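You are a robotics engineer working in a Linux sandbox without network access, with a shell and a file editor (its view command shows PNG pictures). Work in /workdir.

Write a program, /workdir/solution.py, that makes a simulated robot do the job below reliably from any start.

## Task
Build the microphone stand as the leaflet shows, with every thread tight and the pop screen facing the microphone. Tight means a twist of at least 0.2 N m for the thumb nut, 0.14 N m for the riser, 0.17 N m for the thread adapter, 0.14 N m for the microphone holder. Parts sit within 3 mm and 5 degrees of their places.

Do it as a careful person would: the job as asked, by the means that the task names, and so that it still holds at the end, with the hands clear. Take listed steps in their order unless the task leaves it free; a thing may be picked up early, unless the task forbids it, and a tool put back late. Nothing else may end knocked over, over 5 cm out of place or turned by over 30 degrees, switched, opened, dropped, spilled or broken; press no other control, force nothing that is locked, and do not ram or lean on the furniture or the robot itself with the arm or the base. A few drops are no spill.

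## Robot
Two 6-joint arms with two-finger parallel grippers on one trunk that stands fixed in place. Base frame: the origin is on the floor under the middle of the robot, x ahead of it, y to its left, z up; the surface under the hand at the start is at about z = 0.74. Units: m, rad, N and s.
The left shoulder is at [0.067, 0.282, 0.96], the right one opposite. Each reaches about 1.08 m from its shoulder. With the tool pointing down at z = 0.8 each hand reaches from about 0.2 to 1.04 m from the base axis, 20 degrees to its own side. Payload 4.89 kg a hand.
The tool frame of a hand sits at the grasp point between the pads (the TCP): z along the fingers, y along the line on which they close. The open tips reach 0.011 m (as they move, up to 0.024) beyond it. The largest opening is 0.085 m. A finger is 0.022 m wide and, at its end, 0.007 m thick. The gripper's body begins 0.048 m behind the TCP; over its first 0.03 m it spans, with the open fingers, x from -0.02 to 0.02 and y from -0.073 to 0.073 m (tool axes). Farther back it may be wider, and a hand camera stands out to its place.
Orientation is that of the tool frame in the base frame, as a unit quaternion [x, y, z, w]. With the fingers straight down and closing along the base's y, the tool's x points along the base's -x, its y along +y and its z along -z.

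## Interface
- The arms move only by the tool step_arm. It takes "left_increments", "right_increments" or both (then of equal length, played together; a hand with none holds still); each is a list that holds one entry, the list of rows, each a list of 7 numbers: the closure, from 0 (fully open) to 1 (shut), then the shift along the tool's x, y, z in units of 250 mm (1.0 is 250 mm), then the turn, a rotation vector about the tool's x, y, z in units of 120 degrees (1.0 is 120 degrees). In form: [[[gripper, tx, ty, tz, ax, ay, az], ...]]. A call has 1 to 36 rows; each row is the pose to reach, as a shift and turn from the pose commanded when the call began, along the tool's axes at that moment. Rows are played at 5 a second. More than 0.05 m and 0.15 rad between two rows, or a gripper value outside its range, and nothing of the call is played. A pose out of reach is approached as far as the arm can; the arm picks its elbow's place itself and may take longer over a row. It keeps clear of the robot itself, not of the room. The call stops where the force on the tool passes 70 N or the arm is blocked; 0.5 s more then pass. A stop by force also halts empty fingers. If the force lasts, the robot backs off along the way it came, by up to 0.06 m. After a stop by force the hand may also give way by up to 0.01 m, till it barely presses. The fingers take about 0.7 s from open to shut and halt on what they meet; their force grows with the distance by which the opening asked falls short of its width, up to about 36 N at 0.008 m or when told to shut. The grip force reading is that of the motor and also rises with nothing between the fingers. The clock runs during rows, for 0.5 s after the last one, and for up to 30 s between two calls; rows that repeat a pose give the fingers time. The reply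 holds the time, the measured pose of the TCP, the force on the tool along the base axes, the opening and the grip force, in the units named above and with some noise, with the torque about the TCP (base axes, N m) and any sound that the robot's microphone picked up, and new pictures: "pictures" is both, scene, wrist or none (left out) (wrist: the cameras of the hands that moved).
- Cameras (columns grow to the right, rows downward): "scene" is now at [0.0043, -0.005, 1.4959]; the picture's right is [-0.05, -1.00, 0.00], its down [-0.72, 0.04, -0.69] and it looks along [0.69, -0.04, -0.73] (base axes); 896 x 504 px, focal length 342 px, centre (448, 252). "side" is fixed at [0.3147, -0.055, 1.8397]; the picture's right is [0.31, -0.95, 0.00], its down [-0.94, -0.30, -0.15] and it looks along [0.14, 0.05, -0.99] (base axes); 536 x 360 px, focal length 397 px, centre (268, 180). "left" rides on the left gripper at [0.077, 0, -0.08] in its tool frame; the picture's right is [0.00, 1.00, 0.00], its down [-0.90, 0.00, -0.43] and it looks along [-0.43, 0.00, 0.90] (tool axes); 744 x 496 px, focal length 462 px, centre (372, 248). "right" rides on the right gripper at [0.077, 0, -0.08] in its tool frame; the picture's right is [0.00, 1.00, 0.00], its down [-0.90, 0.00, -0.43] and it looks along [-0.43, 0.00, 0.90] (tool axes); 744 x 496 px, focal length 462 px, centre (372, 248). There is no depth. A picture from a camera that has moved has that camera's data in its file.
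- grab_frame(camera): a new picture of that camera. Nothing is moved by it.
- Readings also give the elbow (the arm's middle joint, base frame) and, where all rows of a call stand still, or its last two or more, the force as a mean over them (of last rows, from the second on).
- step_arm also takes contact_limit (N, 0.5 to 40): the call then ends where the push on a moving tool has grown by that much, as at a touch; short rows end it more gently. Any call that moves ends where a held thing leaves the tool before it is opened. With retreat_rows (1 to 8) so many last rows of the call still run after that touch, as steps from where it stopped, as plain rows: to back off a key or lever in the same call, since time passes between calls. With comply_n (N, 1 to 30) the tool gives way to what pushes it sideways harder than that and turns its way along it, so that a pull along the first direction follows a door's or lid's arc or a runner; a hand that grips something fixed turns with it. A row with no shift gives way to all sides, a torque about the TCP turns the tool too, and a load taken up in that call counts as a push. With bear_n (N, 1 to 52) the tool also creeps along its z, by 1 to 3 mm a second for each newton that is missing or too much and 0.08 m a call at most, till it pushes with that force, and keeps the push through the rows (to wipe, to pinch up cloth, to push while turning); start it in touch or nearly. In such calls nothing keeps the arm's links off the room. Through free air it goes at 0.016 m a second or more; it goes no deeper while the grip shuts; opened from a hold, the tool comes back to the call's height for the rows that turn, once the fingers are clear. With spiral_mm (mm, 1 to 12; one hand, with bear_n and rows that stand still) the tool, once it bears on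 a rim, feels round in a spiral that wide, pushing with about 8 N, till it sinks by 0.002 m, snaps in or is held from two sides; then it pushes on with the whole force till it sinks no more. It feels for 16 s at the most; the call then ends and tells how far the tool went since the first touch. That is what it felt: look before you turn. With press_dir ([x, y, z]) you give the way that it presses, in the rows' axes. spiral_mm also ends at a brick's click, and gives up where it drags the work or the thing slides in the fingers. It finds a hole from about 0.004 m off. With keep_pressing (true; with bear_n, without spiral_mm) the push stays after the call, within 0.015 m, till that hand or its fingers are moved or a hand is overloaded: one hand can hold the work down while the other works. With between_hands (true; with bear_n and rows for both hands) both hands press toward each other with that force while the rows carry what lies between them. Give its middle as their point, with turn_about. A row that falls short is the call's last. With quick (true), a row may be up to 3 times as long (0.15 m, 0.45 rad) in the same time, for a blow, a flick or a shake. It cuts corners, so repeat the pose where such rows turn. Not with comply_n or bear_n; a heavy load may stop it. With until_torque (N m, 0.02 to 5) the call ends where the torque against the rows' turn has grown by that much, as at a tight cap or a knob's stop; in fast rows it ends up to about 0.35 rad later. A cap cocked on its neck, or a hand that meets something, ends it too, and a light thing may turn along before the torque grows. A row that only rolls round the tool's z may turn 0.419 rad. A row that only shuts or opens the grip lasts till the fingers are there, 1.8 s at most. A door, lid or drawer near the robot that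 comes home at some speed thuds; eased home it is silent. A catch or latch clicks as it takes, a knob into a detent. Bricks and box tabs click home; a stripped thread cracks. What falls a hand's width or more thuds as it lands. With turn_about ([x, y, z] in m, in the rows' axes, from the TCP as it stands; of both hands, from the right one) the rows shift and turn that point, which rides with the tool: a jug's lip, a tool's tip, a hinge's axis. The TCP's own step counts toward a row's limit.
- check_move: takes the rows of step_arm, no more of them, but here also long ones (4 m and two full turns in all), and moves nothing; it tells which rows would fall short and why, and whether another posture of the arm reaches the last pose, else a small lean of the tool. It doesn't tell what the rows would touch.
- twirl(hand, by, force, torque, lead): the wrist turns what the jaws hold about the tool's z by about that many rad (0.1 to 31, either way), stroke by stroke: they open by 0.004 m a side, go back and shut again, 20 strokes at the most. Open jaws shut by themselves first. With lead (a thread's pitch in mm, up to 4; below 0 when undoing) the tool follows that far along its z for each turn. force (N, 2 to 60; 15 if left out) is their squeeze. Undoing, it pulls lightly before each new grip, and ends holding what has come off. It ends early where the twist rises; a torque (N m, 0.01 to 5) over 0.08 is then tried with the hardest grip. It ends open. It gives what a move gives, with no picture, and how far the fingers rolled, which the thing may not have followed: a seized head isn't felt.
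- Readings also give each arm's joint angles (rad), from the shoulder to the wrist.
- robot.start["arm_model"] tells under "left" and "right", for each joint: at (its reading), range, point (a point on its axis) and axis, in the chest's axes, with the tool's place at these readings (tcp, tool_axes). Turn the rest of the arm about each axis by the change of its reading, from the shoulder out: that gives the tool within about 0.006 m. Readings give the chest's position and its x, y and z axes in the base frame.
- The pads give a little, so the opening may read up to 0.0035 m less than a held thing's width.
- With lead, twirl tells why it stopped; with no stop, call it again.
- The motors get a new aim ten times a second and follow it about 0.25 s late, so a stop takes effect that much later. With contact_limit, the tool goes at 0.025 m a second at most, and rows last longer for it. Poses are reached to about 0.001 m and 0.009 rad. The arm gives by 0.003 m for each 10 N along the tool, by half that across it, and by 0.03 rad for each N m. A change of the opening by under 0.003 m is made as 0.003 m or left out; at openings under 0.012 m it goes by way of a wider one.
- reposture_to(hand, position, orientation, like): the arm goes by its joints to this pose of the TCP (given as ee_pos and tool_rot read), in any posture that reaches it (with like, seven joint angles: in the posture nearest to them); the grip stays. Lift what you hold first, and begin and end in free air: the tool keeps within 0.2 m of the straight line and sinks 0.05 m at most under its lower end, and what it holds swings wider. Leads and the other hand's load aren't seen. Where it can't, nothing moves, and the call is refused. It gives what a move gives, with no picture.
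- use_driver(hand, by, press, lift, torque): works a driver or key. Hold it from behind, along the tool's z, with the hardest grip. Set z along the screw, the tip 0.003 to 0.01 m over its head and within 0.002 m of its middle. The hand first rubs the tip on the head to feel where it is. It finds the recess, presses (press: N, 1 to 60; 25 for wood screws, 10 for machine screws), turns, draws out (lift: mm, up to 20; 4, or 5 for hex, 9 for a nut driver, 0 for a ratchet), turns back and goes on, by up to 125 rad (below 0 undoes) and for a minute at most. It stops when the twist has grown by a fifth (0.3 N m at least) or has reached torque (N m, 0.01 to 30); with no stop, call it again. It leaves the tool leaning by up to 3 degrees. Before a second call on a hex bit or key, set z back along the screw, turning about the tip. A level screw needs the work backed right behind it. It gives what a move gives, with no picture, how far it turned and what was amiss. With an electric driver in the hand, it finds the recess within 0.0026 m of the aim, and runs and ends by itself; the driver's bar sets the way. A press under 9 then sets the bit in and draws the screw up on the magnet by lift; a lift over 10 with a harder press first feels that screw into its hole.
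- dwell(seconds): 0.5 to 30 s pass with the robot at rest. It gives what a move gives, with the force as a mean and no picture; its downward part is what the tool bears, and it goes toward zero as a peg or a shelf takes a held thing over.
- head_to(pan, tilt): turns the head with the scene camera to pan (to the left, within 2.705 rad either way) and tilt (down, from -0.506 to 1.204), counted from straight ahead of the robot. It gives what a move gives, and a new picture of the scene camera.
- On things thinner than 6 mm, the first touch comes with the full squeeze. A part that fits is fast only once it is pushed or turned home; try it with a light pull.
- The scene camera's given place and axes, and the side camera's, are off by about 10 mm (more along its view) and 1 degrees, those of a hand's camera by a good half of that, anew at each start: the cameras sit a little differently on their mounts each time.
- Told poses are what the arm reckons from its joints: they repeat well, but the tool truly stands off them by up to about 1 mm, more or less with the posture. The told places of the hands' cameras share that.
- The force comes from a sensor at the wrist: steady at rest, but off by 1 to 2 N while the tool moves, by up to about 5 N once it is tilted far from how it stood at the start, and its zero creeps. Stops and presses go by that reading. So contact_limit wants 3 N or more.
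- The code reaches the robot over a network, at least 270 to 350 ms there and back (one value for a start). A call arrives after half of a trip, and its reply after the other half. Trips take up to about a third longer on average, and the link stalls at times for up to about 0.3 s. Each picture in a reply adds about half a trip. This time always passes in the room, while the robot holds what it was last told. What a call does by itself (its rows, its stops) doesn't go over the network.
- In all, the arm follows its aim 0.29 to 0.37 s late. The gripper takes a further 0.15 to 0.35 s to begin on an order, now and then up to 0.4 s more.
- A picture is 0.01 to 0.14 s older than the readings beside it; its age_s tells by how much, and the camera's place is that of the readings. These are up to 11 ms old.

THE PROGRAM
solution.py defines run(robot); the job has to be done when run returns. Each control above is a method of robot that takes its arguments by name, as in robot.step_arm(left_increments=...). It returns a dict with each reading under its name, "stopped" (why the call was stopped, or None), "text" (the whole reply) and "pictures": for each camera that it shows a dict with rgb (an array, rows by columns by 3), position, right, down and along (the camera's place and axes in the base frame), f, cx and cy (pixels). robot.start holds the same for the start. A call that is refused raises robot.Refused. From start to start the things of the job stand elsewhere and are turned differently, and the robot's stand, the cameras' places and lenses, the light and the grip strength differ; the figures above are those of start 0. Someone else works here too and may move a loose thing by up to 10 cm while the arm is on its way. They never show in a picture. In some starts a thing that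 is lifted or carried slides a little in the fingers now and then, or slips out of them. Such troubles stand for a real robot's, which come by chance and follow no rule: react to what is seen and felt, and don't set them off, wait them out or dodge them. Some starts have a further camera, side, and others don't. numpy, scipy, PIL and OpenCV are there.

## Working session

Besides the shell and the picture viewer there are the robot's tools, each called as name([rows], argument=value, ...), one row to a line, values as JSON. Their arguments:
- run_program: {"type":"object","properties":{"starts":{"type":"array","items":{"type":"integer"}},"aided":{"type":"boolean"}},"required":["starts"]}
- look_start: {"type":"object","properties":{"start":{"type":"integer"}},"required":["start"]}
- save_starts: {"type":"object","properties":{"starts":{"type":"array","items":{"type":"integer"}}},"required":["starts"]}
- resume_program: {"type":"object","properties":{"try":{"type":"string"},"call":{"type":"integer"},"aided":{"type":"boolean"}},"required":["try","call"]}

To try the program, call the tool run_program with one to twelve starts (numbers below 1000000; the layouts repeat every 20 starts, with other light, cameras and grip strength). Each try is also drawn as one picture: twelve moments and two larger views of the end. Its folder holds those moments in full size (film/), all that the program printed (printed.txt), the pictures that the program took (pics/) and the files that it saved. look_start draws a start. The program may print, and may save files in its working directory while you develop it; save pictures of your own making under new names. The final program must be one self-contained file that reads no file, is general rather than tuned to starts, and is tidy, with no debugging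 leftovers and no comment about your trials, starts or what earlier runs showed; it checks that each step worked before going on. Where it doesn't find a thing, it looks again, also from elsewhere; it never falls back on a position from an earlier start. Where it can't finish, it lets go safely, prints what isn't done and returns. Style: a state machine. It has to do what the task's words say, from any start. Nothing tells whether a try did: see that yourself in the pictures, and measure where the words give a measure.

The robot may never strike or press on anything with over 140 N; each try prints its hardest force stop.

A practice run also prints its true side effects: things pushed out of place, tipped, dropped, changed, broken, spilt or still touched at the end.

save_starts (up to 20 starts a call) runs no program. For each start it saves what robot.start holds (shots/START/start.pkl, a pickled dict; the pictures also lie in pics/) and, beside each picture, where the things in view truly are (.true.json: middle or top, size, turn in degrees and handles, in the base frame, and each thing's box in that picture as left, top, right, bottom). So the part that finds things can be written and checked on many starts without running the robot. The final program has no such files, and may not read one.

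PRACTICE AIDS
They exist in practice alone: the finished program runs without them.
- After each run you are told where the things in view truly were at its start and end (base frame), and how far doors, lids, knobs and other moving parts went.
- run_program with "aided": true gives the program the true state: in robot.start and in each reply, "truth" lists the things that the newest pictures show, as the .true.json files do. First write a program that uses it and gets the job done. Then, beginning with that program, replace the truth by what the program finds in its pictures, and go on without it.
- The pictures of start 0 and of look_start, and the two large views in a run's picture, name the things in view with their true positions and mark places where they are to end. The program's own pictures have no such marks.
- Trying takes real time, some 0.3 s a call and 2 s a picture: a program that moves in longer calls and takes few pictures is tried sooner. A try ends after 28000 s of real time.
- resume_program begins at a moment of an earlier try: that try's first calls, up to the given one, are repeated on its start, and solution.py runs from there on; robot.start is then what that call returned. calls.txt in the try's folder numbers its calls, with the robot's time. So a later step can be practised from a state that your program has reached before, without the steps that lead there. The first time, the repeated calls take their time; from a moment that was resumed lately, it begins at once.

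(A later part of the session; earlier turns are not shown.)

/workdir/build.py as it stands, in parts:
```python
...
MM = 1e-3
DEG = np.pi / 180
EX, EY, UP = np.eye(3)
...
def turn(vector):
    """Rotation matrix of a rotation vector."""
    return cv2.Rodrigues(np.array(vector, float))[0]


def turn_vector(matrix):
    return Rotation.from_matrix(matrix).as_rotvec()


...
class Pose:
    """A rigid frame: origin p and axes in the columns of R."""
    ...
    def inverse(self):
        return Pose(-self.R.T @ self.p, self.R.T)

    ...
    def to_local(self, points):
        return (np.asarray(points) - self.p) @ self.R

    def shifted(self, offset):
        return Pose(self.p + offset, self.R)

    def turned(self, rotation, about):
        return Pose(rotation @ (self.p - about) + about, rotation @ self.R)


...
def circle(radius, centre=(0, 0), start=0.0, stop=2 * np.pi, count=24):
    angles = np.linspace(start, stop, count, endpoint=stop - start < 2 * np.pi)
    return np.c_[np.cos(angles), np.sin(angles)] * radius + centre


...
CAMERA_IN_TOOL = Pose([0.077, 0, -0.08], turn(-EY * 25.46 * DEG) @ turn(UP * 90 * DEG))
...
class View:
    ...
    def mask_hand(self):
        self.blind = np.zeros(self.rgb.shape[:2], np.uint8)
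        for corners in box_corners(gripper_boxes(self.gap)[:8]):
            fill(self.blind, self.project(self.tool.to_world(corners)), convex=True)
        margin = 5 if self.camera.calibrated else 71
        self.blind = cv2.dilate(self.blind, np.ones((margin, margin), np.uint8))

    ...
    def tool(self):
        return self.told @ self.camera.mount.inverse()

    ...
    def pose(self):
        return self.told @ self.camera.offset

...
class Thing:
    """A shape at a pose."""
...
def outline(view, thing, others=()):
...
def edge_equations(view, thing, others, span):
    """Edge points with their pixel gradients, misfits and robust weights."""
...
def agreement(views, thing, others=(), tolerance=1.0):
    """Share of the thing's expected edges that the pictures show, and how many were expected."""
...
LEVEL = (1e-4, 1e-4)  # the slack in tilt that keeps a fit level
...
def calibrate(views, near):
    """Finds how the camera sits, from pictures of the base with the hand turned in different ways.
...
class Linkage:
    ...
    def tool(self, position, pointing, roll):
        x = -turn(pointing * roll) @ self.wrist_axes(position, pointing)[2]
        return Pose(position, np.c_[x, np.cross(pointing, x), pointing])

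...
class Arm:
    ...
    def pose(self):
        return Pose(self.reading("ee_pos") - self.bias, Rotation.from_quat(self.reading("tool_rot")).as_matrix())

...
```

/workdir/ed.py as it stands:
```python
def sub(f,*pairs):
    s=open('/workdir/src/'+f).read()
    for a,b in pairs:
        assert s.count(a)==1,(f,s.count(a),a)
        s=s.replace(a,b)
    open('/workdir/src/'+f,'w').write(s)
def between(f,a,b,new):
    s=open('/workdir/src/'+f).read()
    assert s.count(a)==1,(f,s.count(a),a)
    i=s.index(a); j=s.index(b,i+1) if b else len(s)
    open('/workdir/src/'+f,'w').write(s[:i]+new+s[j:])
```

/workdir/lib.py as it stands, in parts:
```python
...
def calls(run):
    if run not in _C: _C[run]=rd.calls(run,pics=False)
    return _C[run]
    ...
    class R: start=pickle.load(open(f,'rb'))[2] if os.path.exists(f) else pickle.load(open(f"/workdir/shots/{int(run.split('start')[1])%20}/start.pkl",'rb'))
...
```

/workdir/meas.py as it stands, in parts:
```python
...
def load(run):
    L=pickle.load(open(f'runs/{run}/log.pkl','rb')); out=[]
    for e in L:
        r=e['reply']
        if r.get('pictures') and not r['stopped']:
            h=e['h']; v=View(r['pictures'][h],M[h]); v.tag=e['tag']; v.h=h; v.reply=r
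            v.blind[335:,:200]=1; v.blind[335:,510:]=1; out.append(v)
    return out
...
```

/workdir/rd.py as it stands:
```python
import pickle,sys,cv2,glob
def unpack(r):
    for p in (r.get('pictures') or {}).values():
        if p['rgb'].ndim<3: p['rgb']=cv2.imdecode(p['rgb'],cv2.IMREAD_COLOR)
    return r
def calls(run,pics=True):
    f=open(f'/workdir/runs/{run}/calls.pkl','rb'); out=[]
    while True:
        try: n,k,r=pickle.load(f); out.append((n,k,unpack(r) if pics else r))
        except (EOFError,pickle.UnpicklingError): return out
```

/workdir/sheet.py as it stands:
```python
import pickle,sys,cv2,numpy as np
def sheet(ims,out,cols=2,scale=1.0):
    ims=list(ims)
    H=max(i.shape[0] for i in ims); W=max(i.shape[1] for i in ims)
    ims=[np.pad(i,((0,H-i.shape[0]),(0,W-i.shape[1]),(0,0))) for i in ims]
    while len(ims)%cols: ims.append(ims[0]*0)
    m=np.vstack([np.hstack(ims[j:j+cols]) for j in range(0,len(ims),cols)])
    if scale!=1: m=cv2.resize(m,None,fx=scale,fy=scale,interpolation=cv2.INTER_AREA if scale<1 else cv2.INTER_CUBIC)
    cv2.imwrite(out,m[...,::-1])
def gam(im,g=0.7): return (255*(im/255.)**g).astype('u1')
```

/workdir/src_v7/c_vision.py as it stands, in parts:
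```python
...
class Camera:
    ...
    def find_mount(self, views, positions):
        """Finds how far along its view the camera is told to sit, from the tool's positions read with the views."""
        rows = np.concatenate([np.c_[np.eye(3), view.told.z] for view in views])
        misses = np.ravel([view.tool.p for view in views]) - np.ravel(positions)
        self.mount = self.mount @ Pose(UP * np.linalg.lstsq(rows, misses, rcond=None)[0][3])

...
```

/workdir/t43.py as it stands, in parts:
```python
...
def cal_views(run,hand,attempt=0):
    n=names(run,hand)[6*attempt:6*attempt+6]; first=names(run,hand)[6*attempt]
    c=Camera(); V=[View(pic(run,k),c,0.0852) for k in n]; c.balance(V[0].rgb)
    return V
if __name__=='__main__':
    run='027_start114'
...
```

View /workdir/v.png

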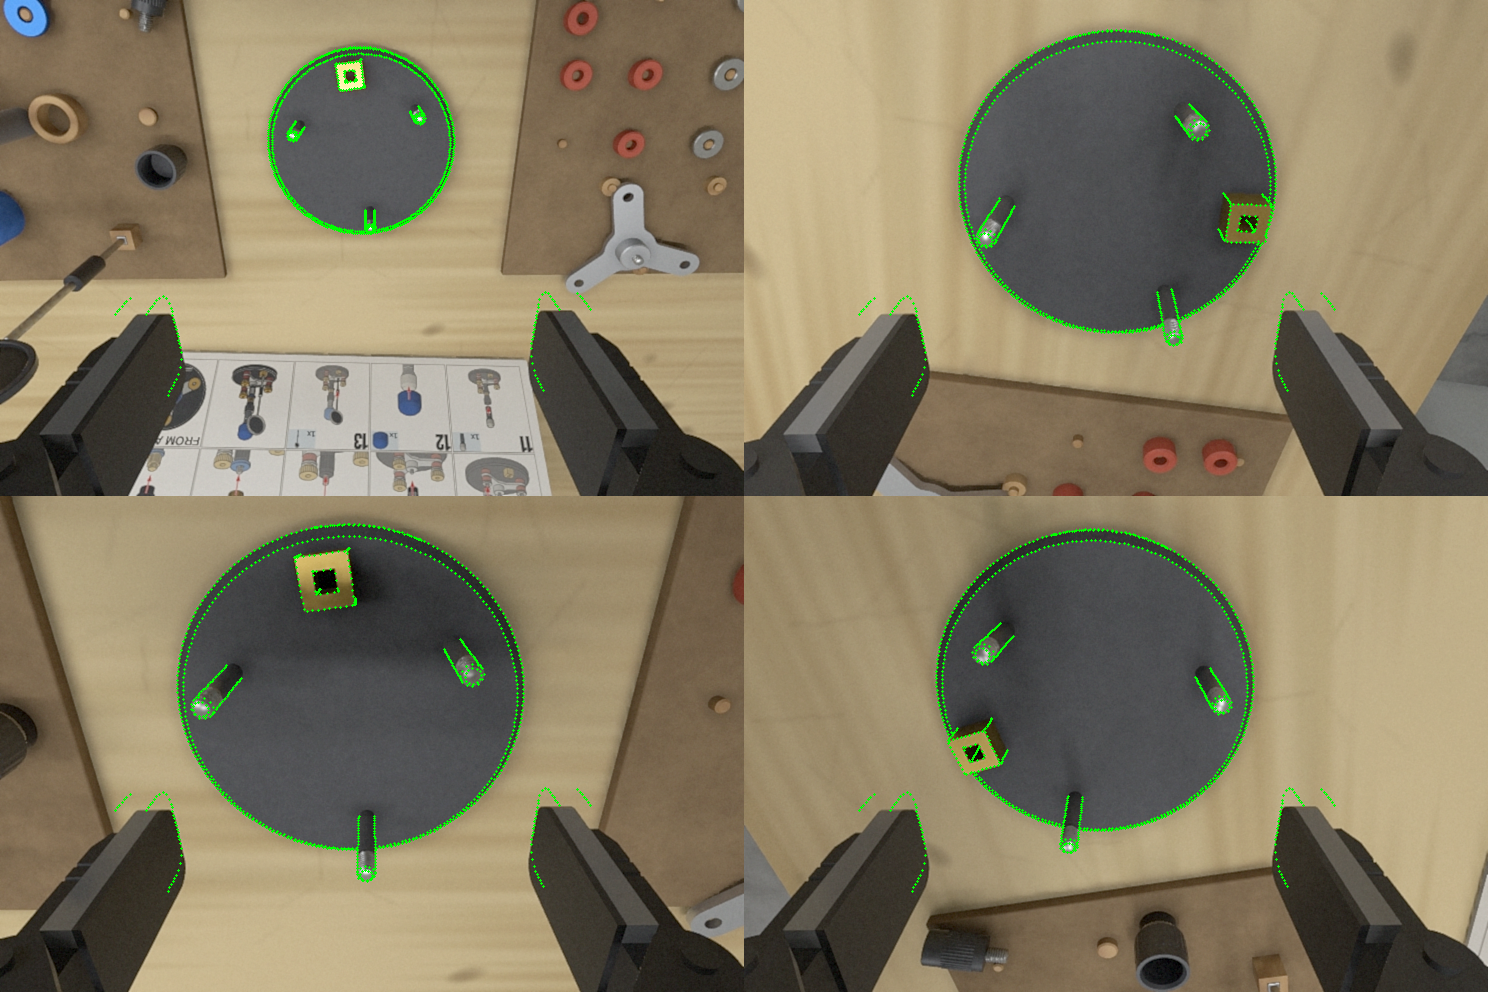

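```bash
cd /workdir && cat > t44.py <<'E'
from t43 import *
run='027_start114'
ims=[]
for hand in ('left','right'):
    V=cal_views(run,hand)
    views=V[2:]
    calibrate(views,np.array([.504,-.048,.74]))
    v=views[3]; v.blind[:]=0
    for x0 in (80,480):
        im=cv2.resize(gam(v.rgb,0.5)[260:440,x0:x0+180],None,fx=4,fy=4,interpolation=cv2.INTER_CUBIC)
        for p in outline(v,Thing('pads',v.tool)).pixels: cv2.circle(im,(int(round((p[0]-x0+.5)*4)),int(round((p[1]-260+.5)*4))),1,(0,255,0),-1)
        ims.append(im)
sheet(ims,'v.png',scale=0.8)
E
OMP_NUM_THREADS=1 python3 t44.py
```

```text
(no output)
```

View /workdir/v.png

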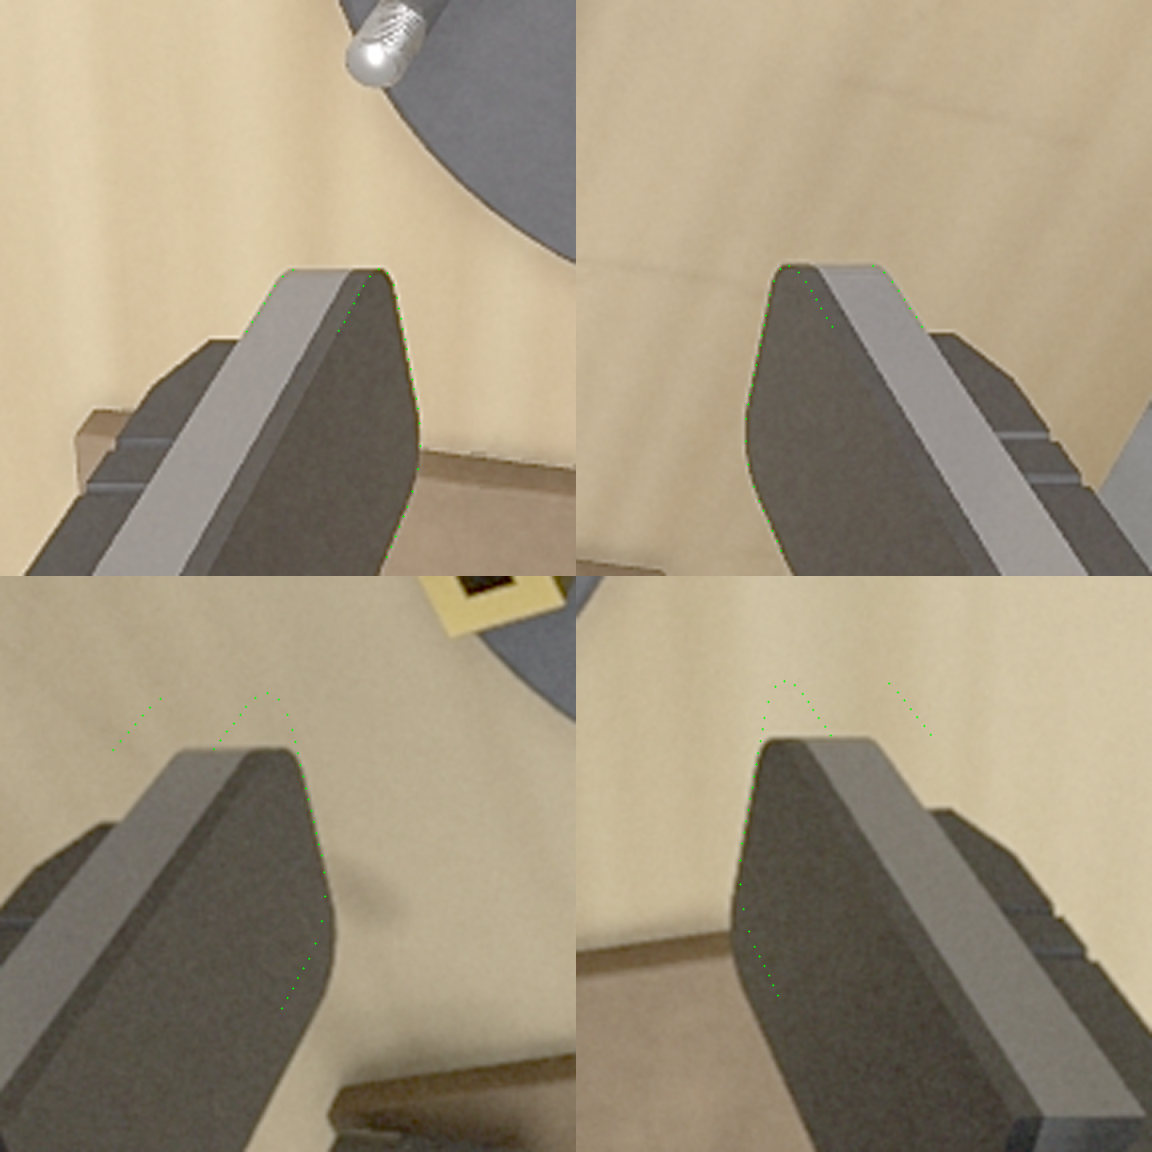

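```bash
cd /workdir && cat > t45.py <<'E'
from t43 import *
run='027_start114'
def adjust(views, base, spans, bz=0.002, zs=0.002, use_base=True):
    camera = views[0].camera
    stiffness = np.diag(3 / np.array([0.02, 0.02, bz, *LEVEL, 0.2] + [0.015] * 3 + [0.03] * 3 + [zs]) ** 2)
    moved = np.zeros(13)
    for base_span, pad_span in spans:
        camera.calibrated = base_span < 8
        normal, right = stiffness.copy(), -stiffness @ moved
        for view in views:
            view.blind[:] = 0
            sets = [(0, edge_equations(view, Thing("pads", view.tool), (), pad_span))] if pad_span else []
            view.mask_hand()
            for share, (points, gradient, offset, weight) in sets + [(1, edge_equations(view, base, (), base_span))]*use_base:
                local, slope = view.pose.to_local(points), gradient @ view.pose.R
                rows = np.c_[share * gradient, share * np.cross(points - base.middle, gradient),
                             -slope, -np.cross(local, slope), -slope[:, 2] * local[:, 2]]
                normal += rows.T @ (rows * weight[:, None])
                right += rows.T @ (offset * weight)
        step = np.linalg.solve(normal, right)
        moved += step
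        base.pose = base.pose.turned(turn(step[3:6]), base.middle).shifted(step[:3])
        camera.offset = camera.offset @ Pose(step[6:9], turn(step[9:12]))
        camera.zoom *= 1 + step[12]
def rep(tag,views,base):
    c=views[0].camera; views[0].blind[:]=0
    print(tag,'base',[round(agreement([v],base)[0],2) for v in views],'pads %.2f'%agreement(views[:1],Thing('pads',views[0].tool))[0],base.pose.p*1e3,'off(tool)',CAMERA_IN_TOOL.R@c.offset.p*1e3,turn_vector(c.offset.R)/DEG,round(c.zoom,4))
if __name__=='__main__':
  for attempt in (0,1,2):
    V=cal_views(run,'right',attempt); views=V[2:]; c=views[0].camera
    print([v.tool.p*1e3 for v in views],[v.told_focal for v in views])
    c.offset=Pose(np.array([3.75,11,4])*MM)
    base=Thing('base',Pose([.522,-.035,.74],turn(UP*-83*DEG)))
    adjust(views,base,[(s,0) for s in (10,8,6,4,3,3)]); rep('base only',views,base)
    adjust(views,base,[(3,s) for s in (30,25,20,15,10,7,4,3,3)],bz=0.02); rep('wide pads',views,base)
    adjust(views,base,[(3,s) for s in (10,7,4,3,3)],bz=0.02,zs=0.05); rep('free zoom',views,base)
E
OMP_NUM_THREADS=1 python3 t45.py
```

```text
[array([ 492.44,  -33.79, 1060.44]), array([530.06, -50.35, 890.3 ]), array([506.25, -30.57, 869.94]), array([530.27, -19.89, 890.17])] [462.1, 462.1, 462.1, 462.1]
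base only base [np.float64(0.88), np.float64(0.81), np.float64(0.86), np.float64(0.88)] pads 0.06 [521.69 -35.68 739.72] off(tool) [-12.75   5.24  -1.29] [-0.34 -0.28  1.49] 0.9983
wide pads base [np.float64(0.34), np.float64(0.6), np.float64(0.54), np.float64(0.69)] pads 0.84 [521.69 -35.72 738.72] off(tool) [-5.44  3.47  2.1 ] [-2.03  0.25  0.48] 1.0025
free zoom base [np.float64(0.34), np.float64(0.72), np.float64(0.58), np.float64(0.79)] pads 0.87 [521.66 -35.8  733.08] off(tool) [-4.16  3.44 -4.19] [-1.16  0.25  0.47] 1.0548
[array([ 490.11,  -46.12, 1069.72]), array([529.99, -48.09, 900.79]), array([508.36, -40.14, 879.81]), array([519.09, -20.8 , 901.2 ])] [462.1, 462.1, 462.1, 462.1]
base only base [np.float64(0.86), np.float64(0.82), np.float64(0.85), np.float64(0.88)] pads 0.14 [521.75 -35.72 740.06] off(tool) [-12.2    4.25  -1.71] [-0.43  0.01  0.86] 0.9991
wide pads base [np.float64(0.39), np.float64(0.66), np.float64(0.57), np.float64(0.71)] pads 0.85 [521.7  -35.78 738.52] off(tool) [-5.65  3.57  1.89] [-1.92  0.21  0.5 ] 1.0029
free zoom base [np.float64(0.36), np.float64(0.75), np.float64(0.61), np.float64(0.81)] pads 0.88 [521.7  -35.77 732.86] off(tool) [-4.48  3.54 -4.02] [-1.08  0.21  0.49] 1.0518
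[array([ 495.96,  -57.27, 1069.87]), array([534.11, -44.56, 901.02]), array([510.62, -44.49, 880.3 ]), array([514.5 , -22.13, 900.2 ])] [462.1, 462.1, 462.1, 462.1]
base only base [np.float64(0.86), np.float64(0.8), np.float64(0.83), np.float64(0.88)] pads 0.10 [521.79 -35.83 740.47] off(tool) [-12.65   4.65  -2.12] [-0.34 -0.18  1.48] 0.998
wide pads base [np.float64(0.33), np.float64(0.65), np.float64(0.57), np.float64(0.72)] pads 0.81 [521.68 -35.92 738.65] off(tool) [-5.66  3.62  1.94] [-1.92  0.19  0.51] 1.0022
free zoom base [np.float64(0.3), np.float64(0.72), np.float64(0.63), np.float64(0.81)] pads 0.85 [521.7  -35.92 732.89] off(tool) [-4.47  3.58 -4.06] [-1.06  0.19  0.48] 1.0519
```

save_starts(starts=[114,134,154,174,194,214,234,254,274,294,314,334,354,374,394,414,434,454,474,494])

```text
shots/114: start.pkl, pics/000_scene.true.json, pics/000_right.true.json, pics/000_left.true.json, pics/000_side.true.json
shots/134: start.pkl, pics/000_scene.true.json, pics/000_right.true.json, pics/000_left.true.json, pics/000_side.true.json
shots/154: start.pkl, pics/000_scene.true.json, pics/000_right.true.json, pics/000_left.true.json, pics/000_side.true.json
shots/174: start.pkl, pics/000_scene.true.json, pics/000_right.true.json, pics/000_left.true.json, pics/000_side.true.json
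shots/194: start.pkl, pics/000_scene.true.json, pics/000_right.true.json, pics/000_left.true.json, pics/000_side.true.json
shots/214: start.pkl, pics/000_scene.true.json, pics/000_right.true.json, pics/000_left.true.json, pics/000_side.true.json
shots/234: start.pkl, pics/000_scene.true.json, pics/000_right.true.json, pics/000_left.true.json, pics/000_side.true.json
shots/254: start.pkl, pics/000_scene.true.json, pics/000_right.true.json, pics/000_left.true.json, pics/000_side.true.json
shots/274: start.pkl, pics/000_scene.true.json, pics/000_right.true.json, pics/000_left.true.json, pics/000_side.true.json
shots/294: start.pkl, pics/000_scene.true.json, pics/000_right.true.json, pics/000_left.true.json, pics/000_side.true.json
shots/314: start.pkl, pics/000_scene.true.json, pics/000_right.true.json, pics/000_left.true.json, pics/000_side.true.json
shots/334: start.pkl, pics/000_scene.true.json, pics/000_right.true.json, pics/000_left.true.json, pics/000_side.true.json
shots/354: start.pkl, pics/000_scene.true.json, pics/000_right.true.json, pics/000_left.true.json, pics/000_side.true.json
shots/374: start.pkl, pics/000_scene.true.json, pics/000_right.true.json, pics/000_left.true.json, pics/000_side.true.json
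shots/394: start.pkl, pics/000_scene.true.json, pics/000_right.true.json, pics/000_left.true.json, pics/000_side.true.json
shots/414: start.pkl, pics/000_scene.true.json, pics/000_right.true.json, pics/000_left.true.json, pics/000_side.true.json
shots/434: start.pkl, pics/000_scene.true.json, pics/000_right.true.json, pics/000_left.true.json, pics/000_side.true.json
shots/454: start.pkl, pics/000_scene.true.json, pics/000_right.true.json, pics/000_left.true.json, pics/000_side.true.json
shots/474: start.pkl, pics/000_scene.true.json, pics/000_right.true.json, pics/000_left.true.json, pics/000_side.true.json
shots/494: start.pkl, pics/000_scene.true.json, pics/000_right.true.json, pics/000_left.true.json, pics/000_side.true.json
```

```bash
cd /workdir && cat > t46.py <<'E'
from lib import *
import os
for s in sorted(map(int,os.listdir('shots'))):
    st=pickle.load(open(f'shots/{s}/start.pkl','rb')); o=[]
    for h in ('left','right'):
        p=st['pictures'][h]
        told=Pose(p['position'],Rotation.from_matrix(np.array([p['right'],p['down'],p['along']]).T).as_matrix())
        tool=Pose(st[f'{h}_ee_pos'],Rotation.from_quat(st[f'{h}_tool_rot']).as_matrix())
        d=CAMERA_IN_TOOL.inverse()@tool.inverse()@told
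        o.append(f"{d.p*1e3} {turn_vector(d.R)/DEG} f{p['f']} {p['cx']},{p['cy']}")
    print(s,' | '.join(o))
E
OMP_NUM_THREADS=1 python3 t46.py
```

```text
0 [-0.05  0.72  0.12] [ 0.02 -0.07  0.01] f462.1 372.0,248.0 | [ 0.22 -0.2  -0.6 ] [ 0.02 -0.04 -0.03] f462.1 372.0,248.0
1 [ 0.1  -0.23 -0.44] [-0.12 -0.07  0.01] f462.1 372.0,248.0 | [ 0.55  0.71 -0.1 ] [-0.12 -0.06  0.09] f462.1 372.0,248.0
2 [-0.3   0.7  -0.17] [ 0.02  0.04 -0.07] f462.1 372.0,248.0 | [-0.4  -0.1  -0.49] [-0.02  0.06 -0.06] f462.1 372.0,248.0
3 [-0.4  -0.01 -0.45] [-0.08 -0.   -0.03] f462.1 372.0,248.0 | [ 0.9  -0.18 -0.09] [-0.06 -0.04 -0.05] f462.1 372.0,248.0
4 [-0.22 -0.09 -0.43] [ 0.05 -0.04  0.02] f462.1 372.0,248.0 | [ 0.4   0.18 -0.14] [-0.   -0.02 -0.04] f462.1 372.0,248.0
5 [-0.4   0.22 -0.23] [-0.1   0.04 -0.04] f462.1 372.0,248.0 | [ 0.15 -0.19 -0.53] [-0.06  0.06 -0.04] f462.1 372.0,248.0
6 [-0.15 -0.05 -0.13] [-0.04 -0.07 -0.  ] f462.1 372.0,248.0 | [ 0.6  -0.18 -0.31] [-0.09 -0.01 -0.03] f462.1 372.0,248.0
7 [-0.3   0.23 -0.39] [-0.12 -0.02  0.05] f462.1 372.0,248.0 | [ 0.2  -0.24 -0.67] [-0.12  0.02  0.02] f462.1 372.0,248.0
8 [ 0.    0.49 -0.1 ] [-0.03 -0.01  0.03] f462.1 372.0,248.0 | [-0.55  0.16 -0.43] [ 0.02  0.   -0.04] f462.1 372.0,248.0
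9 [ 0.35  0.04 -0.09] [-0.06 -0.11  0.06] f462.1 372.0,248.0 | [ 0.2   0.94 -0.11] [-0.06 -0.06  0.03] f462.1 372.0,248.0
10 [-0.25  0.08 -0.4 ] [-0.01 -0.13  0.04] f462.1 372.0,248.0 | [ 0.4   0.39 -0.21] [ 0.04 -0.05 -0.04] f462.1 372.0,248.0
11 [-0.    0.45 -0.01] [-0.04 -0.07  0.13] f462.1 372.0,248.0 | [-0.7   0.31 -0.18] [-0.01 -0.06  0.06] f462.1 372.0,248.0
12 [-0.4   0.04 -0.31] [0.   0.03 0.02] f462.1 372.0,248.0 | [ 0.75 -0.18 -0.69] [-0.08  0.03 -0.02] f462.1 372.0,248.0
13 [-0.3   0.23 -0.16] [-0.08 -0.03 -0.05] f462.1 372.0,248.0 | [ 0.   -0.24 -0.51] [ 0.01  0.08 -0.1 ] f462.1 372.0,248.0
14 [ 0.2  -0.05  0.25] [ 0.09 -0.15  0.03] f462.1 372.0,248.0 | [ 0.25  0.53 -0.19] [ 0.03 -0.09  0.04] f462.1 372.0,248.0
15 [-0.4   0.44 -0.23] [ 0.   -0.05  0.1 ] f462.1 372.0,248.0 | [ 0.25 -0.02 -0.51] [ 0.04 -0.02  0.15] f462.1 372.0,248.0
16 [-0.45  0.34 -0.34] [-0.04 -0.03  0.06] f462.1 372.0,248.0 | [-0.4  -0.19 -0.76] [-0.04  0.03  0.01] f462.1 372.0,248.0
17 [-0.3  -0.08 -0.2 ] [-0.17  0.04 -0.01] f462.1 372.0,248.0 | [ 0.5   0.22 -0.23] [-0.09 -0.01  0.  ] f462.1 372.0,248.0
18 [ 0.21 -0.04  0.09] [-0.14 -0.02 -0.16] f462.1 372.0,248.0 | [0.01 0.55 0.1 ] [-0.16 -0.03 -0.17] f462.1 372.0,248.0
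19 [-0.15  0.03 -0.76] [ 0.07 -0.08  0.01] f462.1 372.0,248.0 | [ 0.4  -0.1  -0.49] [ 0.02 -0.01  0.01] f462.1 372.0,248.0
114 [ 0.3   0.71 -0.1 ] [ 0.04 -0.07 -0.01] f462.1 372.0,248.0 | [-0.6  -4.79 -0.18] [ 0.05 -0.03 -0.03] f462.1 372.0,248.0
134 [ 0.4   0.17 -0.58] [-0.06  0.1  -0.01] f462.1 372.0,248.0 | [-0.15  1.04 -0.22] [-0.08  0.08  0.05] f462.1 372.0,248.0
154 [-0.35 -0.04  0.31] [-0.03 -0.04 -0.14] f462.1 372.0,248.0 | [ 0.5  -0.28 -0.35] [-0.03  0.   -0.13] f462.1 372.0,248.0
174 [ 0.2   0.67 -0.01] [ 0.04  0.01 -0.03] f462.1 372.0,248.0 | [-0.76 -0.02 -0.51] [ 0.07  0.08 -0.01] f462.1 372.0,248.0
194 [ 0.25  0.28 -0.03] [-0.12 -0.07  0.09] f462.1 372.0,248.0 | [-0.5   0.13 -0.27] [-0.1  -0.04  0.05] f462.1 372.0,248.0
214 [-0.45  0.4  -0.14] [-0.03  0.02  0.06] f462.1 372.0,248.0 | [ 0.24 -0.46 -0.44] [-0.05  0.03 -0.01] f462.1 372.0,248.0
234 [-0.35  0.08 -0.4 ] [ 0.01  0.07 -0.02] f462.1 372.0,248.0 | [ 0.6   0.17 -0.36] [-0.05  0.1  -0.01] f462.1 372.0,248.0
254 [-0.3   0.16 -0.43] [ 0.02  0.02 -0.07] f462.1 372.0,248.0 | [ 0.4   0.04 -0.09] [-0.03  0.01 -0.09] f462.1 372.0,248.0
274 [-0.5  -0.18 -0.09] [-0.02  0.05 -0.03] f462.1 372.0,248.0 | [ 0.6   0.31 -0.41] [-0.01  0.05  0.02] f462.1 372.0,248.0
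294 [-0.3  -0.   -0.22] [-0.02  0.02  0.04] f462.1 372.0,248.0 | [ 0.4  -0.01 -0.45] [-0.05  0.07  0.02] f462.1 372.0,248.0
314 [ 0.3   0.36 -0.05] [-0.01  0.07  0.02] f462.1 372.0,248.0 | [-0.4  -0.07 -0.36] [-0.05  0.1  -0.02] f462.1 372.0,248.0
334 [ 0.4   0.75 -0.42] [-0.12  0.12  0.  ] f462.1 372.0,248.0 | [-0.7   0.31 -0.41] [-0.17  0.13  0.03] f462.1 372.0,248.0
354 [-0.2   0.4   0.08] [-0.08 -0.02 -0.04] f462.1 372.0,248.0 | [ 0.    0.08 -0.4 ] [-0.05  0.01 -0.02] f462.1 372.0,248.0
374 [-0.1   0.43 -0.07] [ 0.01  0.03 -0.11] f462.1 372.0,248.0 | [-0.4   0.17 -0.36] [-0.06 -0.01 -0.05] f462.1 372.0,248.0
394 [-0.3   0.57 -0.12] [ 0.03  0.04 -0.1 ] f462.1 372.0,248.0 | [-0.2  -0.33 -0.93] [-0.02  0.08 -0.  ] f462.1 372.0,248.0
414 [-0.5   0.21 -0.45] [ 0.04 -0.17  0.06] f462.1 372.0,248.0 | [ 0.65 -0.01 -0.22] [ 0.06 -0.16  0.06] f462.1 372.0,248.0
434 [-0.3   0.36 -0.05] [ 0.04 -0.1   0.06] f462.1 372.0,248.0 | [-0.2  -0.05 -0.36] [ 0.05 -0.09  0.1 ] f462.1 372.0,248.0
454 [ 0.2   0.53 -0.19] [-0.05  0.01 -0.01] f462.1 372.0,248.0 | [-0.3   0.54  0.03] [-0.08  0.01 -0.01] f462.1 372.0,248.0
474 [ 0.3   0.49 -0.1 ] [ 0.04 -0.04 -0.08] f462.1 372.0,248.0 | [-0.7   0.4  -0.14] [ 0.06 -0.03 -0.08] f462.1 372.0,248.0
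494 [-0.35  0.26 -0.32] [-0.    0.05 -0.08] f462.1 372.0,248.0 | [ 0.5  -0.1  -0.49] [0.02 0.05 0.03] f462.1 372.0,248.0
```

```bash
cd /workdir && cat rd.py dev_rec.py | head -70; ls runs | tr '\n' ' ' | cut -c1-3000; cat > t47.py <<'E'
from lib import *
import os
out=[]
for f in sorted(glob.glob('runs/0[12][0-9]_start*/calls.pkl')):
    run=f.split('/')[1]
    rows={'left':[],'right':[]}
    fh=open(f,'rb'); n=0
    try:
        while n<26:
            c=pickle.load(fh); n+=1
            r=c[2]
            for h in rows:
                p=(r.get('pictures') or {}).get(h)
                if p is not None and n>1:
                    told=Pose(p['position'],Rotation.from_matrix(np.array([p['right'],p['down'],p['along']]).T).as_matrix())
                    rows[h].append((told,np.array(r[f'{h}_ee_pos'])))
    except Exception as e: pass
    if min(map(len,rows.values()))<6: continue
    out.append((run,{h:[(t.p,t.R,p) for t,p in v[:6]] for h,v in rows.items()}))
pickle.dump(out,open('mounts.pkl','wb')); print(len(out))
E
OMP_NUM_THREADS=1 python3 t47.py
```

```text
import pickle,sys,cv2,glob
def unpack(r):
    for p in (r.get('pictures') or {}).values():
        if p['rgb'].ndim<3: p['rgb']=cv2.imdecode(p['rgb'],cv2.IMREAD_COLOR)
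    return r
def calls(run,pics=True):
    f=open(f'/workdir/runs/{run}/calls.pkl','rb'); out=[]
    while True:
        try: n,k,r=pickle.load(f); out.append((n,k,unpack(r) if pics else r))
        except (EOFError,pickle.UnpicklingError): return out


import pickle as _pk, time as _time, traceback as _tb
def _pack(r):
    r=dict(r)
    if r.get('pictures'): r['pictures']={h:{**p,'rgb':cv2.imencode('.png',p['rgb'],[cv2.IMWRITE_PNG_COMPRESSION,1])[1]} for h,p in r['pictures'].items()}
    return r
class Rec:
    """records every call and reply"""
    def __init__(s,robot):
        s._r=robot; s.start=robot.start; s.Refused=robot.Refused; s.n=0; s.f=open('calls.pkl','wb'); _pk.dump(('start',{},_pack(robot.start)),s.f); s.tf=open('times.txt','w'); s.t=robot.start['t']; s.w=_time.time()
    def __getattr__(s,name):
        if name.startswith('__'): raise AttributeError(name)
        def f(**k):
            t0=_time.time()
            try: r=getattr(s._r,name)(**k)
            except s.Refused as e: _pk.dump((name,k,{'refused':str(e)}),s.f); s.f.flush(); raise
            t1=_time.time(); s.n+=1; s.last=r; _pk.dump((name,k,_pack(r)),s.f); s.f.flush()
            print(s.n,name,'sim %.1f'%(r['t']-s.t),'real %.1f'%(t1-t0),'think %.1f'%(t0-s.w),'pics',len(r.get('pictures') or {}),_time.strftime('%H:%M:%S'),file=s.tf,flush=True); s.t=r['t']; s.w=t1
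            return r
        return f
002_start0 003_start0 004_start0 005_start0 006_start0 007_start0 007_start1 007_start2 007_start3 007_start4 007_start5 007_start6 007_start7 007_start8 007_start9 008_start10 008_start11 008_start12 008_start13 008_start14 008_start15 008_start16 008_start17 008_start18 008_start19 009_start0 010_start0 011_start0 011_start11 011_start17 011_start3 012_start0 012_start1 012_start11 012_start17 012_start2 012_start3 012_start4 012_start5 012_start6 012_start7 012_start8 012_start9 013_start0 013_start1 013_start10 013_start12 013_start17 013_start2 013_start3 013_start4 013_start6 013_start7 013_start8 013_start9 014_start1 014_start10 014_start12 014_start13 014_start14 014_start15 014_start17 014_start2 014_start3 014_start4 014_start6 014_start8 015_start0 015_start1 015_start10 015_start11 015_start13 015_start17 015_start2 015_start3 015_start4 015_start6 015_start7 015_start9 016_start21 016_start22 016_start24 016_start25 016_start26 016_start27 016_start28 016_start29 016_start30 016_start32 016_start33 016_start34 017_start20 017_start23 017_start31 017_start35 017_start36 017_start37 017_start38 017_start39 017_start42 017_start44 017_start46 017_start49 018_start20 018_start39 018_start41 018_start43 018_start45 018_start47 018_start48 018_start50 018_start52 018_start53 018_start54 018_start55 019_start52 020_start60 020_start61 020_start62 020_start63 020_start64 020_start65 020_start66 020_start67 020_start68 020_start69 020_start70 020_start71 021_start64 022_start66 023_start69 024_start61 025_start62 026_start100 026_start101 026_start102 026_start103 026_start104 026_start105 026_start106 026_start107 026_start108 026_start109 026_start110 026_start111 027_start112 027_start113 027_start114 027_start115 027_start116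 027_start117 027_start118 027_start119 027_start120 027_start121 027_start122 027_start123 
72
```

```bash
cd /workdir && cat > t48.py <<'E'
from lib import *
D=pickle.load(open('mounts.pkl','rb'))
seen=set(); A=[]
for run,hs in D:
    s=run.split('start')[1]
    if s in seen: continue
    seen.add(s)
    for h,v in hs.items():
        told=[Pose(p,R) for p,R,_ in v[2:]]; pos=[x[2] for x in v[2:]]
        tools=[t@CAMERA_IN_TOOL.inverse() for t in told]
        miss=np.ravel([t.p for t in tools])-np.ravel(pos)
        rows=np.concatenate([np.c_[np.eye(3),t.z] for t in told]); old=np.linalg.lstsq(rows,miss,rcond=None)[0]
        rows=np.concatenate([np.c_[np.eye(3)[:,:2],t.R] for t in told]); new=np.linalg.lstsq(rows,miss,rcond=None)[0]
        res=miss-rows@new
        A.append(np.r_[old,new,res.std()]*1e3)
        if np.abs(new[2:]).max()>0.0006: print(run,h,'old',old*1e3,'new',new*1e3,'tool',CAMERA_IN_TOOL.R@new[2:]*1e3,round(res.std()*1e3,2))
A=np.array(A); ok=np.abs(A[:,6:9]).max(1)<1.2
print(len(A),ok.sum()); print(A[ok].mean(0)); print(A[ok].std(0)); print(np.abs(A[ok]).max(0))
E
OMP_NUM_THREADS=1 python3 t48.py
```

```text
014_start14 left old [-0.46 -0.03  0.53  1.18] new [-0.46 -0.03 -0.01  0.23  0.7 ] tool [-0.51 -0.01  0.53] 0.15
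016_start22 left old [ 0.23 -0.44  0.13  4.58] new [ 0.23 -0.49  0.13  0.05  4.46] tool [-1.97  0.13  4.01] 0.13
016_start22 right old [-0.46  0.19  0.45  3.35] new [-0.46  0.18  0.03  0.19  2.94] tool [-1.44  0.03  2.57] 0.08
016_start30 left old [0.04 0.49 0.53 4.79] new [ 0.04  0.51 -0.04  0.23  4.31] tool [-2.06 -0.04  3.79] 0.1
020_start70 left old [ 0.4   0.16 -1.48 -1.62] new [ 0.4   0.22 -0.14 -0.64 -0.29] tool [ 0.7  -0.14  0.02] 0.08
026_start109 right old [-0.54 -0.    0.78  2.41] new [-0.54  0.07 -0.18  0.33  1.7 ] tool [-1.03 -0.18  1.39] 0.15
92 88
[-0.05 -0.02  0.53  0.2  -0.05 -0.02 -0.02  0.23 -0.28  0.12]
[0.34 0.38 0.33 0.31 0.34 0.38 0.12 0.14 0.14 0.03]
[0.7  0.8  1.48 1.62 0.72 0.76 0.3  0.64 0.7  0.18]
```

```bash
cd /workdir && python3 - <<'E'
from ed import *
sub('c_vision.py',
('''        """Finds how far along its view the camera is told to sit, from the tool's positions read with the views."""
        rows = np.concatenate([np.c_[np.eye(3), view.told.z] for view in views])
''','''        """Finds where on the tool the camera is told to sit, from the tool's positions read with the views."""
        rows = np.concatenate([np.c_[EX, EY, view.told.R] for view in views])
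'''),
('''self.mount @ Pose(UP * np.linalg.lstsq(rows, misses, rcond=None)[0][3])''','''self.mount @ Pose(np.linalg.lstsq(rows, misses, rcond=None)[0][2:])'''))
E
grep -n -A5 "def find_mount" src/c_vision.py; df -h /workdir | tail -1; du -sh shots
```

```text
25:    def find_mount(self, views, positions):
26-        """Finds where on the tool the camera is told to sit, from the tool's positions read with the views."""
27-        rows = np.concatenate([np.c_[EX, EY, view.told.R] for view in views])
28-        misses = np.ravel([view.tool.p for view in views]) - np.ravel(positions)
29-        self.mount = self.mount @ Pose(np.linalg.lstsq(rows, misses, rcond=None)[0][2:])
30-
/dev/vda        252G  7.1G   75G   9% /
232M	shots
```

save_starts(starts=[1000,1001,1002,1003,1004,1005,1006,1007,1008,1009,1010,1011,1012,1013,1014,1015,1016,1017,1018,1019])

```text
shots/1000: start.pkl, pics/000_scene.true.json, pics/000_right.true.json, pics/000_left.true.json, pics/000_side.true.json
shots/1001: start.pkl, pics/000_scene.true.json, pics/000_right.true.json, pics/000_left.true.json, pics/000_side.true.json
shots/1002: start.pkl, pics/000_scene.true.json, pics/000_right.true.json, pics/000_left.true.json, pics/000_side.true.json
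shots/1003: start.pkl, pics/000_scene.true.json, pics/000_right.true.json, pics/000_left.true.json, pics/000_side.true.json
shots/1004: start.pkl, pics/000_scene.true.json, pics/000_right.true.json, pics/000_left.true.json, pics/000_side.true.json
shots/1005: start.pkl, pics/000_scene.true.json, pics/000_right.true.json, pics/000_left.true.json, pics/000_side.true.json
shots/1006: start.pkl, pics/000_scene.true.json, pics/000_right.true.json, pics/000_left.true.json, pics/000_side.true.json
shots/1007: start.pkl, pics/000_scene.true.json, pics/000_right.true.json, pics/000_left.true.json, pics/000_side.true.json
shots/1008: start.pkl, pics/000_scene.true.json, pics/000_right.true.json, pics/000_left.true.json, pics/000_side.true.json
shots/1009: start.pkl, pics/000_scene.true.json, pics/000_right.true.json, pics/000_left.true.json, pics/000_side.true.json
shots/1010: start.pkl, pics/000_scene.true.json, pics/000_right.true.json, pics/000_left.true.json, pics/000_side.true.json
shots/1011: start.pkl, pics/000_scene.true.json, pics/000_right.true.json, pics/000_left.true.json, pics/000_side.true.json
shots/1012: start.pkl, pics/000_scene.true.json, pics/000_right.true.json, pics/000_left.true.json, pics/000_side.true.json
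shots/1013: start.pkl, pics/000_scene.true.json, pics/000_right.true.json, pics/000_left.true.json, pics/000_side.true.json
shots/1014: start.pkl, pics/000_scene.true.json, pics/000_right.true.json, pics/000_left.true.json, pics/000_side.true.json
shots/1015: start.pkl, pics/000_scene.true.json, pics/000_right.true.json, pics/000_left.true.json, pics/000_side.true.json
shots/1016: start.pkl, pics/000_scene.true.json, pics/000_right.true.json, pics/000_left.true.json, pics/000_side.true.json
shots/1017: start.pkl, pics/000_scene.true.json, pics/000_right.true.json, pics/000_left.true.json, pics/000_side.true.json
shots/1018: start.pkl, pics/000_scene.true.json, pics/000_right.true.json, pics/000_left.true.json, pics/000_side.true.json
shots/1019: start.pkl, pics/000_scene.true.json, pics/000_right.true.json, pics/000_left.true.json, pics/000_side.true.json
```

save_starts(starts=[1020,1021,1022,1023,1024,1025,1026,1027,1028,1029,1030,1031,1032,1033,1034,1035,1036,1037,1038,1039])

```text
shots/1020: start.pkl, pics/000_scene.true.json, pics/000_right.true.json, pics/000_left.true.json, pics/000_side.true.json
shots/1021: start.pkl, pics/000_scene.true.json, pics/000_right.true.json, pics/000_left.true.json, pics/000_side.true.json
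shots/1022: start.pkl, pics/000_scene.true.json, pics/000_right.true.json, pics/000_left.true.json, pics/000_side.true.json
shots/1023: start.pkl, pics/000_scene.true.json, pics/000_right.true.json, pics/000_left.true.json, pics/000_side.true.json
shots/1024: start.pkl, pics/000_scene.true.json, pics/000_right.true.json, pics/000_left.true.json, pics/000_side.true.json
shots/1025: start.pkl, pics/000_scene.true.json, pics/000_right.true.json, pics/000_left.true.json, pics/000_side.true.json
shots/1026: start.pkl, pics/000_scene.true.json, pics/000_right.true.json, pics/000_left.true.json, pics/000_side.true.json
shots/1027: start.pkl, pics/000_scene.true.json, pics/000_right.true.json, pics/000_left.true.json, pics/000_side.true.json
shots/1028: start.pkl, pics/000_scene.true.json, pics/000_right.true.json, pics/000_left.true.json, pics/000_side.true.json
shots/1029: start.pkl, pics/000_scene.true.json, pics/000_right.true.json, pics/000_left.true.json, pics/000_side.true.json
shots/1030: start.pkl, pics/000_scene.true.json, pics/000_right.true.json, pics/000_left.true.json, pics/000_side.true.json
shots/1031: start.pkl, pics/000_scene.true.json, pics/000_right.true.json, pics/000_left.true.json, pics/000_side.true.json
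shots/1032: start.pkl, pics/000_scene.true.json, pics/000_right.true.json, pics/000_left.true.json, pics/000_side.true.json
shots/1033: start.pkl, pics/000_scene.true.json, pics/000_right.true.json, pics/000_left.true.json, pics/000_side.true.json
shots/1034: start.pkl, pics/000_scene.true.json, pics/000_right.true.json, pics/000_left.true.json, pics/000_side.true.json
shots/1035: start.pkl, pics/000_scene.true.json, pics/000_right.true.json, pics/000_left.true.json, pics/000_side.true.json
shots/1036: start.pkl, pics/000_scene.true.json, pics/000_right.true.json, pics/000_left.true.json, pics/000_side.true.json
shots/1037: start.pkl, pics/000_scene.true.json, pics/000_right.true.json, pics/000_left.true.json, pics/000_side.true.json
shots/1038: start.pkl, pics/000_scene.true.json, pics/000_right.true.json, pics/000_left.true.json, pics/000_side.true.json
shots/1039: start.pkl, pics/000_scene.true.json, pics/000_right.true.json, pics/000_left.true.json, pics/000_side.true.json
```

save_starts(starts=[1040,1041,1042,1043,1044,1045,1046,1047,1048,1049,1050,1051,1052,1053,1054,1055,1056,1057,1058,1059])

```text
shots/1040: start.pkl, pics/000_scene.true.json, pics/000_right.true.json, pics/000_left.true.json, pics/000_side.true.json
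shots/1041: start.pkl, pics/000_scene.true.json, pics/000_right.true.json, pics/000_left.true.json, pics/000_side.true.json
shots/1042: start.pkl, pics/000_scene.true.json, pics/000_right.true.json, pics/000_left.true.json, pics/000_side.true.json
shots/1043: start.pkl, pics/000_scene.true.json, pics/000_right.true.json, pics/000_left.true.json, pics/000_side.true.json
shots/1044: start.pkl, pics/000_scene.true.json, pics/000_right.true.json, pics/000_left.true.json, pics/000_side.true.json
shots/1045: start.pkl, pics/000_scene.true.json, pics/000_right.true.json, pics/000_left.true.json, pics/000_side.true.json
shots/1046: start.pkl, pics/000_scene.true.json, pics/000_right.true.json, pics/000_left.true.json, pics/000_side.true.json
shots/1047: start.pkl, pics/000_scene.true.json, pics/000_right.true.json, pics/000_left.true.json, pics/000_side.true.json
shots/1048: start.pkl, pics/000_scene.true.json, pics/000_right.true.json, pics/000_left.true.json, pics/000_side.true.json
shots/1049: start.pkl, pics/000_scene.true.json, pics/000_right.true.json, pics/000_left.true.json, pics/000_side.true.json
shots/1050: start.pkl, pics/000_scene.true.json, pics/000_right.true.json, pics/000_left.true.json, pics/000_side.true.json
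shots/1051: start.pkl, pics/000_scene.true.json, pics/000_right.true.json, pics/000_left.true.json, pics/000_side.true.json
shots/1052: start.pkl, pics/000_scene.true.json, pics/000_right.true.json, pics/000_left.true.json, pics/000_side.true.json
shots/1053: start.pkl, pics/000_scene.true.json, pics/000_right.true.json, pics/000_left.true.json, pics/000_side.true.json
shots/1054: start.pkl, pics/000_scene.true.json, pics/000_right.true.json, pics/000_left.true.json, pics/000_side.true.json
shots/1055: start.pkl, pics/000_scene.true.json, pics/000_right.true.json, pics/000_left.true.json, pics/000_side.true.json
shots/1056: start.pkl, pics/000_scene.true.json, pics/000_right.true.json, pics/000_left.true.json, pics/000_side.true.json
shots/1057: start.pkl, pics/000_scene.true.json, pics/000_right.true.json, pics/000_left.true.json, pics/000_side.true.json
shots/1058: start.pkl, pics/000_scene.true.json, pics/000_right.true.json, pics/000_left.true.json, pics/000_side.true.json
shots/1059: start.pkl, pics/000_scene.true.json, pics/000_right.true.json, pics/000_left.true.json, pics/000_side.true.json
```

save_starts(starts=[1060,1061,1062,1063,1064,1065,1066,1067,1068,1069,1070,1071,1072,1073,1074,1075,1076,1077,1078,1079])

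```text
shots/1060: start.pkl, pics/000_scene.true.json, pics/000_right.true.json, pics/000_left.true.json, pics/000_side.true.json
shots/1061: start.pkl, pics/000_scene.true.json, pics/000_right.true.json, pics/000_left.true.json, pics/000_side.true.json
shots/1062: start.pkl, pics/000_scene.true.json, pics/000_right.true.json, pics/000_left.true.json, pics/000_side.true.json
shots/1063: start.pkl, pics/000_scene.true.json, pics/000_right.true.json, pics/000_left.true.json, pics/000_side.true.json
shots/1064: start.pkl, pics/000_scene.true.json, pics/000_right.true.json, pics/000_left.true.json, pics/000_side.true.json
shots/1065: start.pkl, pics/000_scene.true.json, pics/000_right.true.json, pics/000_left.true.json, pics/000_side.true.json
shots/1066: start.pkl, pics/000_scene.true.json, pics/000_right.true.json, pics/000_left.true.json, pics/000_side.true.json
shots/1067: start.pkl, pics/000_scene.true.json, pics/000_right.true.json, pics/000_left.true.json, pics/000_side.true.json
shots/1068: start.pkl, pics/000_scene.true.json, pics/000_right.true.json, pics/000_left.true.json, pics/000_side.true.json
shots/1069: start.pkl, pics/000_scene.true.json, pics/000_right.true.json, pics/000_left.true.json, pics/000_side.true.json
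shots/1070: start.pkl, pics/000_scene.true.json, pics/000_right.true.json, pics/000_left.true.json, pics/000_side.true.json
shots/1071: start.pkl, pics/000_scene.true.json, pics/000_right.true.json, pics/000_left.true.json, pics/000_side.true.json
shots/1072: start.pkl, pics/000_scene.true.json, pics/000_right.true.json, pics/000_left.true.json, pics/000_side.true.json
shots/1073: start.pkl, pics/000_scene.true.json, pics/000_right.true.json, pics/000_left.true.json, pics/000_side.true.json
shots/1074: start.pkl, pics/000_scene.true.json, pics/000_right.true.json, pics/000_left.true.json, pics/000_side.true.json
shots/1075: start.pkl, pics/000_scene.true.json, pics/000_right.true.json, pics/000_left.true.json, pics/000_side.true.json
shots/1076: start.pkl, pics/000_scene.true.json, pics/000_right.true.json, pics/000_left.true.json, pics/000_side.true.json
shots/1077: start.pkl, pics/000_scene.true.json, pics/000_right.true.json, pics/000_left.true.json, pics/000_side.true.json
shots/1078: start.pkl, pics/000_scene.true.json, pics/000_right.true.json, pics/000_left.true.json, pics/000_side.true.json
shots/1079: start.pkl, pics/000_scene.true.json, pics/000_right.true.json, pics/000_left.true.json, pics/000_side.true.json
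```

save_starts(starts=[1080,1081,1082,1083,1084,1085,1086,1087,1088,1089,1090,1091,1092,1093,1094,1095,1096,1097,1098,1099])

```text
shots/1080: start.pkl, pics/000_scene.true.json, pics/000_right.true.json, pics/000_left.true.json, pics/000_side.true.json
shots/1081: start.pkl, pics/000_scene.true.json, pics/000_right.true.json, pics/000_left.true.json, pics/000_side.true.json
shots/1082: start.pkl, pics/000_scene.true.json, pics/000_right.true.json, pics/000_left.true.json, pics/000_side.true.json
shots/1083: start.pkl, pics/000_scene.true.json, pics/000_right.true.json, pics/000_left.true.json, pics/000_side.true.json
shots/1084: start.pkl, pics/000_scene.true.json, pics/000_right.true.json, pics/000_left.true.json, pics/000_side.true.json
shots/1085: start.pkl, pics/000_scene.true.json, pics/000_right.true.json, pics/000_left.true.json, pics/000_side.true.json
shots/1086: start.pkl, pics/000_scene.true.json, pics/000_right.true.json, pics/000_left.true.json, pics/000_side.true.json
shots/1087: start.pkl, pics/000_scene.true.json, pics/000_right.true.json, pics/000_left.true.json, pics/000_side.true.json
shots/1088: start.pkl, pics/000_scene.true.json, pics/000_right.true.json, pics/000_left.true.json, pics/000_side.true.json
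shots/1089: start.pkl, pics/000_scene.true.json, pics/000_right.true.json, pics/000_left.true.json, pics/000_side.true.json
shots/1090: start.pkl, pics/000_scene.true.json, pics/000_right.true.json, pics/000_left.true.json, pics/000_side.true.json
shots/1091: start.pkl, pics/000_scene.true.json, pics/000_right.true.json, pics/000_left.true.json, pics/000_side.true.json
start 1092: the simulator could not run this start; take another
shots/1093: start.pkl, pics/000_scene.true.json, pics/000_right.true.json, pics/000_left.true.json, pics/000_side.true.json
shots/1094: start.pkl, pics/000_scene.true.json, pics/000_right.true.json, pics/000_left.true.json, pics/000_side.true.json
shots/1095: start.pkl, pics/000_scene.true.json, pics/000_right.true.json, pics/000_left.true.json, pics/000_side.true.json
shots/1096: start.pkl, pics/000_scene.true.json, pics/000_right.true.json, pics/000_left.true.json, pics/000_side.true.json
shots/1097: start.pkl, pics/000_scene.true.json, pics/000_right.true.json, pics/000_left.true.json, pics/000_side.true.json
shots/1098: start.pkl, pics/000_scene.true.json, pics/000_right.true.json, pics/000_left.true.json, pics/000_side.true.json
shots/1099: start.pkl, pics/000_scene.true.json, pics/000_right.true.json, pics/000_left.true.json, pics/000_side.true.json
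```

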